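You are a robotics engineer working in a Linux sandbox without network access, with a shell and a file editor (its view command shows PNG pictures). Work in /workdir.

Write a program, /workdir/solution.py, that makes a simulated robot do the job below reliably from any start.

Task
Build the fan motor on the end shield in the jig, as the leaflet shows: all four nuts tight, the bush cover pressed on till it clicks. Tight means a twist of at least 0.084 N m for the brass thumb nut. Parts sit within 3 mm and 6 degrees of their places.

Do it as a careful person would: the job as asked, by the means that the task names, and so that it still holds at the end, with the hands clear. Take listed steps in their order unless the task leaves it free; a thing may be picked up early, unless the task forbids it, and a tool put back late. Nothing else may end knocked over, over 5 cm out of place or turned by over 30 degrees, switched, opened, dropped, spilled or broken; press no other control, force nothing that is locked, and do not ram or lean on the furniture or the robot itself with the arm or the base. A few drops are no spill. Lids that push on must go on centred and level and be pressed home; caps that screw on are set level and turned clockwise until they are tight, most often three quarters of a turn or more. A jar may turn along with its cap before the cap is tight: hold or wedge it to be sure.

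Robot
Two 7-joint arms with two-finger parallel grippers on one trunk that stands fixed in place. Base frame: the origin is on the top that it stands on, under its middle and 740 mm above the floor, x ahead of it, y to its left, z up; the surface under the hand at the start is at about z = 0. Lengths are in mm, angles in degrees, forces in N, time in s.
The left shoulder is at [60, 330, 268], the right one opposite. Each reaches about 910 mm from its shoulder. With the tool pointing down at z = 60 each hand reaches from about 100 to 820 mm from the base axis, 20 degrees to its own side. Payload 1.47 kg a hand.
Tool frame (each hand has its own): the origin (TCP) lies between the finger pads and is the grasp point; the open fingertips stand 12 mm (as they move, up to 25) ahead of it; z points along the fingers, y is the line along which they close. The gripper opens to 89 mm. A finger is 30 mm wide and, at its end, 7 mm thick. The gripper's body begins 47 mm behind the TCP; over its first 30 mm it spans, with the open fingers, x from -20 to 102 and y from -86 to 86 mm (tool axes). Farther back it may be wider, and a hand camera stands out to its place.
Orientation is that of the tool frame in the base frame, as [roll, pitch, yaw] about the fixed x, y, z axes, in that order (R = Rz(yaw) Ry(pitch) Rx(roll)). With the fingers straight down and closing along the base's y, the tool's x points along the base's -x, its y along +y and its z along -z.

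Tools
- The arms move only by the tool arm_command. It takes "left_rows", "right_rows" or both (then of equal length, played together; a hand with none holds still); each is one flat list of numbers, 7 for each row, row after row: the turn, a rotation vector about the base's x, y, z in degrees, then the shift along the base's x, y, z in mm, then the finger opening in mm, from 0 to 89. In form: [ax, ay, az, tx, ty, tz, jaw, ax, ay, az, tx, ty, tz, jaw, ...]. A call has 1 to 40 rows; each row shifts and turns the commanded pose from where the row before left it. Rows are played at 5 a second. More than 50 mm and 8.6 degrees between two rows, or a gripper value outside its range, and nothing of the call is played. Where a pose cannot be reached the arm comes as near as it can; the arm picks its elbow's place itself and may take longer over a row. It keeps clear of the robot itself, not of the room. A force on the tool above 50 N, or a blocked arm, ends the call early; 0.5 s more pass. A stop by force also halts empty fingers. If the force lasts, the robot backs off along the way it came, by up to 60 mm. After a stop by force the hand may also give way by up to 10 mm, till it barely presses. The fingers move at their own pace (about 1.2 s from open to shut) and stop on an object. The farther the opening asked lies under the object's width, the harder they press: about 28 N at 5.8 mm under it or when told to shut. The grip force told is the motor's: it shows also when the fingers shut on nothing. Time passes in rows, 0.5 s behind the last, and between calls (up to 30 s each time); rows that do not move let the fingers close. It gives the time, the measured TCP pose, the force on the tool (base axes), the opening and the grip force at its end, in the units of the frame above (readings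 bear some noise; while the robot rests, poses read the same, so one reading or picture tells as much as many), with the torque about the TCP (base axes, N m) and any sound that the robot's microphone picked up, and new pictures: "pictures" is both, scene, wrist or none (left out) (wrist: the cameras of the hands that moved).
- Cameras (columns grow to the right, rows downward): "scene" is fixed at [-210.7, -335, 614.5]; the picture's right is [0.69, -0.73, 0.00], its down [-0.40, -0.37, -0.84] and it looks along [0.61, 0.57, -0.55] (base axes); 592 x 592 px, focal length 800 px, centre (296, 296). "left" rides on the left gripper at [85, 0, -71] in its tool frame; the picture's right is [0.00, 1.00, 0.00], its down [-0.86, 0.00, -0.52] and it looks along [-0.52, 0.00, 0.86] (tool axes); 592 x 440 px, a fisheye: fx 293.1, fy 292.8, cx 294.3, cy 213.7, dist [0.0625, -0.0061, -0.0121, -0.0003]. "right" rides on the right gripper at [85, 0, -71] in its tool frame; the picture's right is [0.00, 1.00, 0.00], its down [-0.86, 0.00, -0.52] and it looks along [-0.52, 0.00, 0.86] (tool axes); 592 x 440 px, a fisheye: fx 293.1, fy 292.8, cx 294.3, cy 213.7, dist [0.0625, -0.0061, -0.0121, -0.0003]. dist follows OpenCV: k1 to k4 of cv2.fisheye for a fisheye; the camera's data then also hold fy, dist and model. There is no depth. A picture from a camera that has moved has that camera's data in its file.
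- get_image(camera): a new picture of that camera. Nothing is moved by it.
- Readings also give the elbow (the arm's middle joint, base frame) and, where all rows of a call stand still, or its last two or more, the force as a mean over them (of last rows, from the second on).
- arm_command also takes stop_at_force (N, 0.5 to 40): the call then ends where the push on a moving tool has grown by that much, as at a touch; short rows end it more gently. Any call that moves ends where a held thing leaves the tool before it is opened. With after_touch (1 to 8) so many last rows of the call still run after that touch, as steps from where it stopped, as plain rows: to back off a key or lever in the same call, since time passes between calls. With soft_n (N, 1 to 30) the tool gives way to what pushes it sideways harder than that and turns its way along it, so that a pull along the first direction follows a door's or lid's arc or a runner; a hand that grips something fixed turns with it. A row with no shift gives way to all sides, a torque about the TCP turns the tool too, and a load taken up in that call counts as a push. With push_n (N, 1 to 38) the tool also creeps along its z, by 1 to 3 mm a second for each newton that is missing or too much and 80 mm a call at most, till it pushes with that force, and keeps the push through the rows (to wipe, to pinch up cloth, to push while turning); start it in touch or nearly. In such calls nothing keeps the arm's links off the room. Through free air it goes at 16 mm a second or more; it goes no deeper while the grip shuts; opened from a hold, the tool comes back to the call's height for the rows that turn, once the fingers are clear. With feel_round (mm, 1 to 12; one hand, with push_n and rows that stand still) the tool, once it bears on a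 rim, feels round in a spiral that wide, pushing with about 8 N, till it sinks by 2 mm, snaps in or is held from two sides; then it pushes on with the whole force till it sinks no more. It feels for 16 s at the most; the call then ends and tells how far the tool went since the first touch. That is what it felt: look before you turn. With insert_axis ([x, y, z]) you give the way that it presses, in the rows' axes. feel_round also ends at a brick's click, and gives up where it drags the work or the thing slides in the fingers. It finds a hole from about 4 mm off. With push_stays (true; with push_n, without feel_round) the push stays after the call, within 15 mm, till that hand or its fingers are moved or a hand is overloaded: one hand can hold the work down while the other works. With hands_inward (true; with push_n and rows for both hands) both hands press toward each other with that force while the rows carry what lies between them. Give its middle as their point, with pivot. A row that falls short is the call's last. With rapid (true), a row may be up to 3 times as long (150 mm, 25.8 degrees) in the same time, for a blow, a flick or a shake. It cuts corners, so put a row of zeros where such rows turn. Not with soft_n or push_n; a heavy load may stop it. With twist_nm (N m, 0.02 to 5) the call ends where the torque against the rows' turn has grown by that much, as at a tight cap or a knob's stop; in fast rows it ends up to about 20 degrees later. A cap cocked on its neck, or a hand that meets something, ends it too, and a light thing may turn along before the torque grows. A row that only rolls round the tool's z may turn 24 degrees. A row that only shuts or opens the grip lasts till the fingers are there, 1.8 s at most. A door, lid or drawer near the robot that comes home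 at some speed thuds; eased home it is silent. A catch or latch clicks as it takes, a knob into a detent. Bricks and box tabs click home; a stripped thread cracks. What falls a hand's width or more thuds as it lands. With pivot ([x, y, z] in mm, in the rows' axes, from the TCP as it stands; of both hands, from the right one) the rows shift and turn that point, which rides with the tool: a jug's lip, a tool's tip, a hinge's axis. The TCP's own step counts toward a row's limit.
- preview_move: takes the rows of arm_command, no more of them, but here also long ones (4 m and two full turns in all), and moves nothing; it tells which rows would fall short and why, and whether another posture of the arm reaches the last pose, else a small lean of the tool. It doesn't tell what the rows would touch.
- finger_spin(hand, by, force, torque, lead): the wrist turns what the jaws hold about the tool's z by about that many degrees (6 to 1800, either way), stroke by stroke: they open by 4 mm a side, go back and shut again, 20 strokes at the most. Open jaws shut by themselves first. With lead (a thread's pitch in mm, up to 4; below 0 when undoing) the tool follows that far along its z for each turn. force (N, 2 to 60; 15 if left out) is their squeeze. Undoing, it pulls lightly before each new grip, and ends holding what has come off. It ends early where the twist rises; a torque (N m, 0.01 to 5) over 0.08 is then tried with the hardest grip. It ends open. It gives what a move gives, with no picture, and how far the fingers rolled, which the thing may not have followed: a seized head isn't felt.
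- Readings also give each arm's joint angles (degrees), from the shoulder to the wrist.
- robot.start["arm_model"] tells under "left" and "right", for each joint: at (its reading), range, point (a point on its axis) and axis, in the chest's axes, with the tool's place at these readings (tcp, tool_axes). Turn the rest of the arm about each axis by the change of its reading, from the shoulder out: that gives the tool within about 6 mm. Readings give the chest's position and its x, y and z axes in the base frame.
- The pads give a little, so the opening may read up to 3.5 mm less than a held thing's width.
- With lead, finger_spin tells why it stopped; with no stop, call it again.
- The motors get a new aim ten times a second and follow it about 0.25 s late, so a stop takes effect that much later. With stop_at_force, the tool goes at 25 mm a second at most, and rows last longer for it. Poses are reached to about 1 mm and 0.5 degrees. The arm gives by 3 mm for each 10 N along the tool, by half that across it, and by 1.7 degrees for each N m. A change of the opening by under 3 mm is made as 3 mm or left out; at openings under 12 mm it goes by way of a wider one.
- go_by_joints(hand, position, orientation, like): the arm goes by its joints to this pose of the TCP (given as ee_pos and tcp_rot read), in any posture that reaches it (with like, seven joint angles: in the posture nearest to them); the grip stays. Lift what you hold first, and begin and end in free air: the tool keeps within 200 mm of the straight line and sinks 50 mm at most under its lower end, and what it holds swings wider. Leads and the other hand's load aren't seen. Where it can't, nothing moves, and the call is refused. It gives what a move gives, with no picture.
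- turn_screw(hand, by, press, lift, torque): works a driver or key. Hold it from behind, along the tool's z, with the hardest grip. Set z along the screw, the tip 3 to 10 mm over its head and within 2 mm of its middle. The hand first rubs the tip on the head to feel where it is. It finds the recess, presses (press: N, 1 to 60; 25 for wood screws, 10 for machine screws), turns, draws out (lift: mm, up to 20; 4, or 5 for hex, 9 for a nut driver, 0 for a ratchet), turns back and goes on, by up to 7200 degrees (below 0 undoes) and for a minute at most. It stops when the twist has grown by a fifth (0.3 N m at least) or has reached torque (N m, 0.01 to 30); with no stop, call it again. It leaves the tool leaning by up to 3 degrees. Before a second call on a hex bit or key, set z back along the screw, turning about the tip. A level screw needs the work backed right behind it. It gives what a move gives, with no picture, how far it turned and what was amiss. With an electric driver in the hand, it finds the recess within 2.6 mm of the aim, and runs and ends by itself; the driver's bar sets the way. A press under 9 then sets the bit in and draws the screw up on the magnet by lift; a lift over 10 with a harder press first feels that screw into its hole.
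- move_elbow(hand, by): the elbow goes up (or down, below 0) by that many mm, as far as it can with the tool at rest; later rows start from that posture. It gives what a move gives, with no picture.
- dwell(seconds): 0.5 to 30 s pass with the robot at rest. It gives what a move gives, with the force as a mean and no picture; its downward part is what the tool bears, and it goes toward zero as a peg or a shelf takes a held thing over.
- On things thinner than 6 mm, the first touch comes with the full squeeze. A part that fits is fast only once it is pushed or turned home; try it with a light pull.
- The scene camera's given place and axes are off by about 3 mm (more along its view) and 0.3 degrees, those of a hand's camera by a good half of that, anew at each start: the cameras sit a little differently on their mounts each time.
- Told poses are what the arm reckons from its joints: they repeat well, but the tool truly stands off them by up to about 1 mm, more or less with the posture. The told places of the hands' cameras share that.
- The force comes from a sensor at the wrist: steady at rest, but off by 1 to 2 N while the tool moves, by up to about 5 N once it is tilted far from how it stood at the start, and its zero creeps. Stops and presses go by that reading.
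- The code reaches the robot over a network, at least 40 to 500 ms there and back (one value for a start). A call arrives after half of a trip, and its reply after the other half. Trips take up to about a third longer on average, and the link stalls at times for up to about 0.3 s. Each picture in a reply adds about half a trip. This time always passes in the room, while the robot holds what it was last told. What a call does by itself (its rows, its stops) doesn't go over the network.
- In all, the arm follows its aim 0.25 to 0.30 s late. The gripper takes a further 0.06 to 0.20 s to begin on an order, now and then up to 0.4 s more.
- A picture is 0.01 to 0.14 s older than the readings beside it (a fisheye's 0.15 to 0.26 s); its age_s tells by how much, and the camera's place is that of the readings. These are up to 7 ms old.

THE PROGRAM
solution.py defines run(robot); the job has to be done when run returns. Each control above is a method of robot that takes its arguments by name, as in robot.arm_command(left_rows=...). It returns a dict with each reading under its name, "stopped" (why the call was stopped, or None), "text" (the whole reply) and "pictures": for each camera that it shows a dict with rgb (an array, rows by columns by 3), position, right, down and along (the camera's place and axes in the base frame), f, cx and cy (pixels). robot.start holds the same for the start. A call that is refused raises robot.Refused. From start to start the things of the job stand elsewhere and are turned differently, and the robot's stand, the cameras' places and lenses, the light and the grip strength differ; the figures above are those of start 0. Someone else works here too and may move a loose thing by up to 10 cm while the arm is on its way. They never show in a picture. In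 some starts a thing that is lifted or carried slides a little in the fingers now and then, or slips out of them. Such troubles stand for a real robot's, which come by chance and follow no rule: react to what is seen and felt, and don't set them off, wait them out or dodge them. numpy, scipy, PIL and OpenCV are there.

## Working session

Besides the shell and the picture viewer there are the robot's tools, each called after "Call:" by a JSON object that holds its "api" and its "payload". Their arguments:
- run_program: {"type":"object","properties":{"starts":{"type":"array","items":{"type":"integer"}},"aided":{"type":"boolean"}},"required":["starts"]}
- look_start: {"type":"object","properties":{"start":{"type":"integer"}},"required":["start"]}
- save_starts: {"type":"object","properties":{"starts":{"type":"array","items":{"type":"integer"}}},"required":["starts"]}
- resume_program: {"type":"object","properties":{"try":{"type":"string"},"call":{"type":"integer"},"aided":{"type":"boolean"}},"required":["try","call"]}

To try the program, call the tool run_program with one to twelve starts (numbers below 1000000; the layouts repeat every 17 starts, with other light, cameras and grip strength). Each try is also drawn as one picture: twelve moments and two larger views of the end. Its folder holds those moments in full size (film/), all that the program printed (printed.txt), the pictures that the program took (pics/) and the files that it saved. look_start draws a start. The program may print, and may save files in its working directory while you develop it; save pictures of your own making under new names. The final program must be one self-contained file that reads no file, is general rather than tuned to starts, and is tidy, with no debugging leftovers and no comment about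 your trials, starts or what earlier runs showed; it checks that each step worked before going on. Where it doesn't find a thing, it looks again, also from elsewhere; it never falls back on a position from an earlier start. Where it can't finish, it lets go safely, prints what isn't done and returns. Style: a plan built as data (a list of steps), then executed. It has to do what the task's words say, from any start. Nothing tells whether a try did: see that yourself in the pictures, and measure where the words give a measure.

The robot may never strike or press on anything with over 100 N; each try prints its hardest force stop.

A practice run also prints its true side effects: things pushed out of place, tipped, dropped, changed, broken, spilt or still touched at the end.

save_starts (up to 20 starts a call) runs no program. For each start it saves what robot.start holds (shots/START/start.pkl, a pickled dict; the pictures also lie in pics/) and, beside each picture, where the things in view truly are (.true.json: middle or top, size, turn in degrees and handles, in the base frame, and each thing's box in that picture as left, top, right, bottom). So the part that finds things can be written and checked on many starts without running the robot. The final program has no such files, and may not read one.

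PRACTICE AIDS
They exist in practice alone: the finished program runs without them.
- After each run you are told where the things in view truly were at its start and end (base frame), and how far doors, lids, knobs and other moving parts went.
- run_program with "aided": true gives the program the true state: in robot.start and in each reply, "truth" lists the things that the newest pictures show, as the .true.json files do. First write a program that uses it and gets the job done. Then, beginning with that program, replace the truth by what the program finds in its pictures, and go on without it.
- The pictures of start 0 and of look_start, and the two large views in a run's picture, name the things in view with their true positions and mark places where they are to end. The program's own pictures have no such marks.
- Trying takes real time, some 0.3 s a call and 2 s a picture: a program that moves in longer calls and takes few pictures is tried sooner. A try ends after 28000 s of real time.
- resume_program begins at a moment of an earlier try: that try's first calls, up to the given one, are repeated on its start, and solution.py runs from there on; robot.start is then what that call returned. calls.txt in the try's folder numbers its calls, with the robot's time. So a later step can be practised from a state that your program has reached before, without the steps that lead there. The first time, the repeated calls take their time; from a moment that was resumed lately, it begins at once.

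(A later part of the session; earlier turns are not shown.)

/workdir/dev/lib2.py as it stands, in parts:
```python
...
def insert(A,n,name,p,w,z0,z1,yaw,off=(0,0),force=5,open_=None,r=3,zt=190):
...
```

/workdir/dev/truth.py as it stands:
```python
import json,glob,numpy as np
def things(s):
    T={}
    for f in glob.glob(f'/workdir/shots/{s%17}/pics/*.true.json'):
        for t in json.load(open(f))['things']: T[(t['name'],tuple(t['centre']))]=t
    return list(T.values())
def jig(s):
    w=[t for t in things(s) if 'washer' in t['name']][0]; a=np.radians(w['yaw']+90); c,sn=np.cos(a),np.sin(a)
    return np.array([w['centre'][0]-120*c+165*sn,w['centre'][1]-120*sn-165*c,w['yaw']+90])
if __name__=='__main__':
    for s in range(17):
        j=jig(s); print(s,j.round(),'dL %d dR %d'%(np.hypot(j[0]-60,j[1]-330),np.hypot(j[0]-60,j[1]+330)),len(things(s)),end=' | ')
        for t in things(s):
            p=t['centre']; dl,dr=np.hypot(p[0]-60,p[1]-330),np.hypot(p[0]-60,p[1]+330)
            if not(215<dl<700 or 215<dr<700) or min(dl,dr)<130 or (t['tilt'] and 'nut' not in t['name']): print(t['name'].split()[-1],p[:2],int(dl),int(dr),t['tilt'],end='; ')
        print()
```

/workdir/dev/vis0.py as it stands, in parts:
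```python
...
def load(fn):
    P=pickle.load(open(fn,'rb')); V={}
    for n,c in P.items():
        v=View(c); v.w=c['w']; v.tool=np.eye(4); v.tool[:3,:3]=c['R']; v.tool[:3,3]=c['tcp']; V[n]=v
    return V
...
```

```bash
cd /workdir; ls runs shots | head -80; python3 -c "
import sys; sys.path.insert(0,'dev')
import truth as T, json
for t in T.things(0): print(t)
"; ls start0 start0/pics
```

```text
runs:
002_start0
003_start0
004_start3
005_start0
006_start0
007_start0
008_start0
009_start0
010_start17
010_start18
010_start19
010_start20
010_start21
010_start22
011_start0
012_start0
013_start23
013_start24
013_start25
013_start26
013_start27
013_start28
013_start29
013_start30
013_start31
013_start32
013_start33
013_start38

shots:
0
1
10
11
12
13
14
15
16
2
3
4
5
6
7
8
9
{'name': 'bronze bush', 'centre': [481.0, 313.0, 7.0], 'size': [16.0, 16.0, 13.0], 'yaw': 42.0, 'tilt': 0, 'foot_top_z': [0.0, 13.0], 'box': [161, 170, 175, 183]}
{'name': 'felt oil ring', 'centre': [420.0, 539.0, 23.0], 'size': [27.0, 27.0, 6.0], 'yaw': -90.0, 'tilt': 0, 'foot_top_z': [20.0, 26.0], 'box': [317, 125, 340, 147]}
{'name': 'bronze bush', 'centre': [218.0, 439.0, 7.0], 'size': [16.0, 16.0, 13.0], 'yaw': -13.0, 'tilt': 0, 'foot_top_z': [0.0, 13.0], 'box': [234, -38, 252, -22]}
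{'name': 'felt oil ring', 'centre': [420.0, 484.0, 23.0], 'size': [27.0, 27.0, 6.0], 'yaw': -90.0, 'tilt': 0, 'foot_top_z': [20.0, 26.0], 'box': [274, 124, 296, 147]}
{'name': 'wound stator', 'centre': [295.0, 611.0, 21.0], 'size': [58.0, 58.0, 41.0], 'yaw': -144.0, 'tilt': 0, 'foot_top_z': [0.0, 41.0], 'box': [355, -4, 433, 75]}
{'name': 'cage rotor', 'centre': [201.0, 354.0, 50.0], 'size': [31.0, 31.0, 99.0], 'yaw': -20.0, 'tilt': 0, 'foot_top_z': [0.0, 99.0], 'box': [121, -69, 193, -12]}
{'name': 'blue spacer', 'centre': [472.0, 206.0, 6.0], 'size': [15.0, 15.0, 12.0], 'yaw': 69.0, 'tilt': 0, 'foot_top_z': [0.0, 12.0], 'box': [100, 167, 112, 181]}
{'name': 'red fibre washer', 'centre': [420.0, 429.0, 22.0], 'size': [21.0, 21.0, 3.0], 'yaw': -90.0, 'tilt': 0, 'foot_top_z': [20.0, 23.0], 'box': [232, 127, 250, 144]}
{'name': 'front end shield', 'centre': [356.0, 47.0, 13.0], 'size': [58.0, 58.0, 25.0], 'yaw': 53.0, 'tilt': 0, 'foot_top_z': [0.0, 25.0], 'box': [-1, 84, 40, 146]}
{'name': 'white shaft collar', 'centre': [365.0, 139.0, 8.0], 'size': [18.0, 18.0, 16.0], 'yaw': 116.0, 'tilt': 0, 'foot_top_z': [0.0, 16.0], 'box': [48, 104, 65, 121]}
{'name': 'box capacitor', 'centre': [362.0, 429.0, 16.0], 'size': [36.0, 15.0, 31.0], 'yaw': -116.0, 'tilt': 0, 'foot_top_z': [0.0, 31.0], 'box': [220, 76, 256, 103]}
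{'name': 'brass thumb nut', 'centre': [435.0, -57.0, 7.0], 'size': [13.0, 13.0, 17.0], 'yaw': 103.0, 'tilt': 90, 'foot_top_z': [0.0, 13.0], 'box': [-5, 159, 5, 169]}
{'name': 'brass thumb nut', 'centre': [231.0, -35.0, 7.0], 'size': [13.0, 13.0, 17.0], 'yaw': 96.0, 'tilt': 90, 'foot_top_z': [0.0, 13.0], 'box': [-24, 49, -10, 65]}
{'name': 'brass thumb nut', 'centre': [286.0, 140.0, 7.0], 'size': [13.0, 13.0, 17.0], 'yaw': 2.0, 'tilt': 90, 'foot_top_z': [0.0, 13.0], 'box': [40, 52, 56, 70]}
{'name': 'brass thumb nut', 'centre': [83.0, 137.0, 7.0], 'size': [13.0, 13.0, 17.0], 'yaw': -33.0, 'tilt': 90, 'foot_top_z': [0.0, 13.0], 'box': [31, -73, 57, -46]}
{'name': 'black bush cover', 'centre': [174.0, 169.0, 8.0], 'size': [34.0, 34.0, 16.0], 'yaw': -139.0, 'tilt': 0, 'foot_top_z': [0.0, 17.0], 'box': [34, -39, 78, 7]}
start0:
pics

start0/pics:
000_left.json
000_left.png
000_right.json
000_right.png
000_scene.json
000_scene.png
```

View /workdir/start0/pics/000_scene.png

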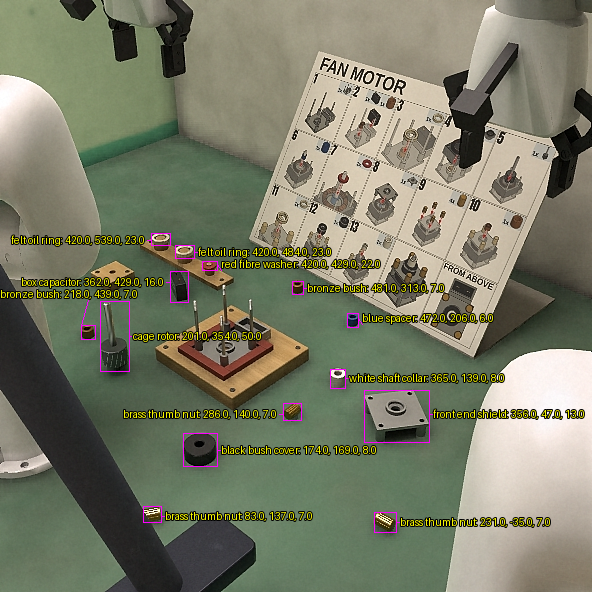

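```bash
cd /workdir; ls runs/013_start23 runs/013_start23/pics | head -40; ls runs/013_start23/pics | wc -l; du -sh runs; df -h . | tail -1; python3 -c "
import pickle
s=pickle.load(open('shots/0/start.pkl','rb'))
print(s.keys()); print(s['arm_model']['left']['range']); print(s['arm_model']['right']['range'])
print(s['pictures']['left'].keys())
"; cat runs/013_start23/pics/010*.json | head -50; tail -5 runs/012_start0/calls.txt | cut -c1-250; python3 --version
```

```text
runs/013_start23:
P.pkl
calls.txt
film
film.png
log.txt
pics
printed.txt
solution.py

runs/013_start23/pics:
000_left.json
000_left.png
000_right.json
000_right.png
000_scene.json
000_scene.png
006_left.json
006_left.png
008_left.json
008_left.png
009_left.json
009_left.png
012_right.json
012_right.png
013_right.json
013_right.png
014_right.json
014_right.png
018_left.json
018_left.png
022_left.json
022_left.png
026_left.json
026_left.png
030_left.json
030_left.png
034_left.json
034_left.png
038_left.json
50
730M	runs
/dev/vda        252G  2.2G   79G   3% /
dict_keys(['stopped', 'text', 'clock', 'left_ee_pos', 'left_tcp_rot', 'left_contact_force', 'left_moment', 'left_width', 'left_finger_force', 'left_joint angles', 'left_elbow', 'right_ee_pos', 'right_tcp_rot', 'right_contact_force', 'right_moment', 'right_width', 'right_finger_force', 'right_joint angles', 'right_elbow', 'chest position', 'chest axes', 'pictures', 'arm_model'])
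[[-175.0, 175.0], [-116.0, 118.0], [-175.0, 175.0], [-3.0, 181.0], [-175.0, 175.0], [-95.0, 178.0], [-175.0, 175.0]]
[[-175.0, 175.0], [-116.0, 118.0], [-175.0, 175.0], [-3.0, 181.0], [-175.0, 175.0], [-95.0, 178.0], [-175.0, 175.0]]
dict_keys(['position', 'right', 'down', 'along', 'f', 'cx', 'cy', 'fy', 'dist', 'model', 'age_s', 'rgb'])
355 859.5 s arm_command
356 861.4 s arm_command
357 863.5 s arm_command
358 865.1 s arm_command
359 865.7 s get_image
Python 3.13.15cat: 'runs/013_start23/pics/010*.json': No such file or directory
```

```bash
cd /workdir; grep -h -i -E "feel|push|finger_spin|nut bottom|tip z|felt top|cover bottom" runs/007_start0/log.txt runs/009_start0/log.txt runs/012_start0/log.txt 2>/dev/null | cut -c1-520 | head -60; grep -h -i "preview" -A2 runs/*/log.txt | cut -c1-500 | head -8
```

```text
   tip z 47.5 touch 50 wanted 39
   feel 60.5 [346.  265.5  64. ] [179.3, 1.4, 90.5] F [-3.8 -5.6 10.1] ['the left tool went since the first touch: [-1.1, 1.1, 0.3]']
   tip z 39.1
   tip z 35.0 touch 34.5 wanted 30.5
   feel 115.5 [298.9 263.2  56.7] [-179.5, 0.2, 0.2] F [0.7 1.  0.5] ['the left tool went since the first touch: [-3.3, -1.5, -3.6]', 'stopped in row 3 (left hand): it sank and bears again, or is held from two sides; the commanded pose is now the measured one']
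   tip z 31.7
   tip z 27.8 touch 37.5 wanted 28.5
   tip z 46.0 touch 102 wanted 46
   tip z 107.8 touch 139 wanted 104
   feel 276.6 [300.  262.1 131. ] [-179.5, -0.7, -0.5] F [2.1 2.9 4.8] ['the left tool went since the first touch: [-1.8, -2.0, -1.4]']
   tip z 106.3
   tip z 72.8 touch 129 wanted 76
   tip z 76.7 touch 123.6 wanted 76
   tip z 107.9 touch 120 wanted 77.5
   feel 428.5 [299.4 264.4 100.1] [-179.9, -0.2, -0.1] F [0.6 0.9 0.2] ['the left tool went since the first touch: [-1.1, 0.5, -29.4]', 'stopped in row 3 (left hand): it sank and bears again, or is held from two sides; the commanded pose is now the measured one']
   tip z 78.9
nut bottom 94.3
   feel 518.2 [277.3 241.1 121.5] [180.0, -0.5, 0.0] F [0.9 0.8 0.5] ['the left tool went since the first touch: [-1.0, 0.3, -5.5]', 'stopped in row 3 (left hand): it sank and bears again, or is held from two sides; the commanded pose is now the measured one']
nut bottom 88.5
finger_spin {'hand': 'left', 'by': 720, 'lead': 0.7, 'torque': 0.1} 561.6 [277.  241.8 120.3] [-179.4, 0.4, 179.9] F [ 0.4  0.4 -0.6] [-0.05, 0.05, 0.01] w 20.0 ['fingers rolled: 720.0', 'strokes: 5']
nut bottom 87.6
finger_spin {'hand': 'left', 'by': 1800, 'lead': 0.7, 'torque': 0.12} 574.0 [277.1 240.8 117.4] [179.4, 0.9, 129.4] F [ 0.6  0.3 -0.3] [-0.05, 0.09, 0.01] w 20.0 ['fingers rolled: 1130.0', 'strokes: 7']
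finger_spin {'hand': 'left', 'by': 1800, 'lead': 0.7, 'torque': 0.12} 634.9 [276.7 241.4 115.4] [180.0, 0.8, 129.2] F [ 0.7  0.6 -0.6] [-0.11, 0.1, 0.01] w 20.0 ['fingers rolled: 900.0', 'strokes: 6']
finger_spin {'hand': 'left', 'by': 1800, 'lead': 0.7, 'torque': 0.12} 659.6 [277.1 242.  114.7] [-179.6, -0.3, -123.7] F [ 0.4  0.7 -0.3] [-0.11, 0.06, 0.0] w 20.0 ['fingers rolled: 107.0', 'strokes: 3', 'stopped: the twist at the wrist rose to the torque asked for']
   tip z 93.9 touch 133.5 wanted 92.0
   tip z 89.0 touch 127.5 wanted 89.5
felt top 95.0
cover bottom 110.1
   push 10 805.0 [300.5 263.7 118.9] tip 94.5 F [-0.6  1.1  5.2] 34.1 [] ['stopped', 'text', 'clock', 'chest position', 'chest axes', 'truth', 'pictures']
   push 20 807.9 [301.8 263.3 115.5] tip 91.1 F [-3.9  3.  18.6] 33.5 [] ['stopped', 'text', 'clock', 'chest position', 'chest axes', 'truth', 'pictures']
   push 30 810.8 [302.6 263.6 110.7] tip 86.3 F [-7.6  5.9 29. ] 33.1 ['heard: snap'] ['stopped', 'text', 'clock', 'chest position', 'chest axes', 'heard', 'truth', 'pictures']
   push 38 813.6 [303.4 263.4 108.6] tip 84.2 F [-7.5  7.  35.4] 33.1 [] ['stopped', 'text', 'clock', 'chest position', 'chest axes', 'truth', 'pictures']
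   tip z 108.6 touch 135 wanted 109.5
```

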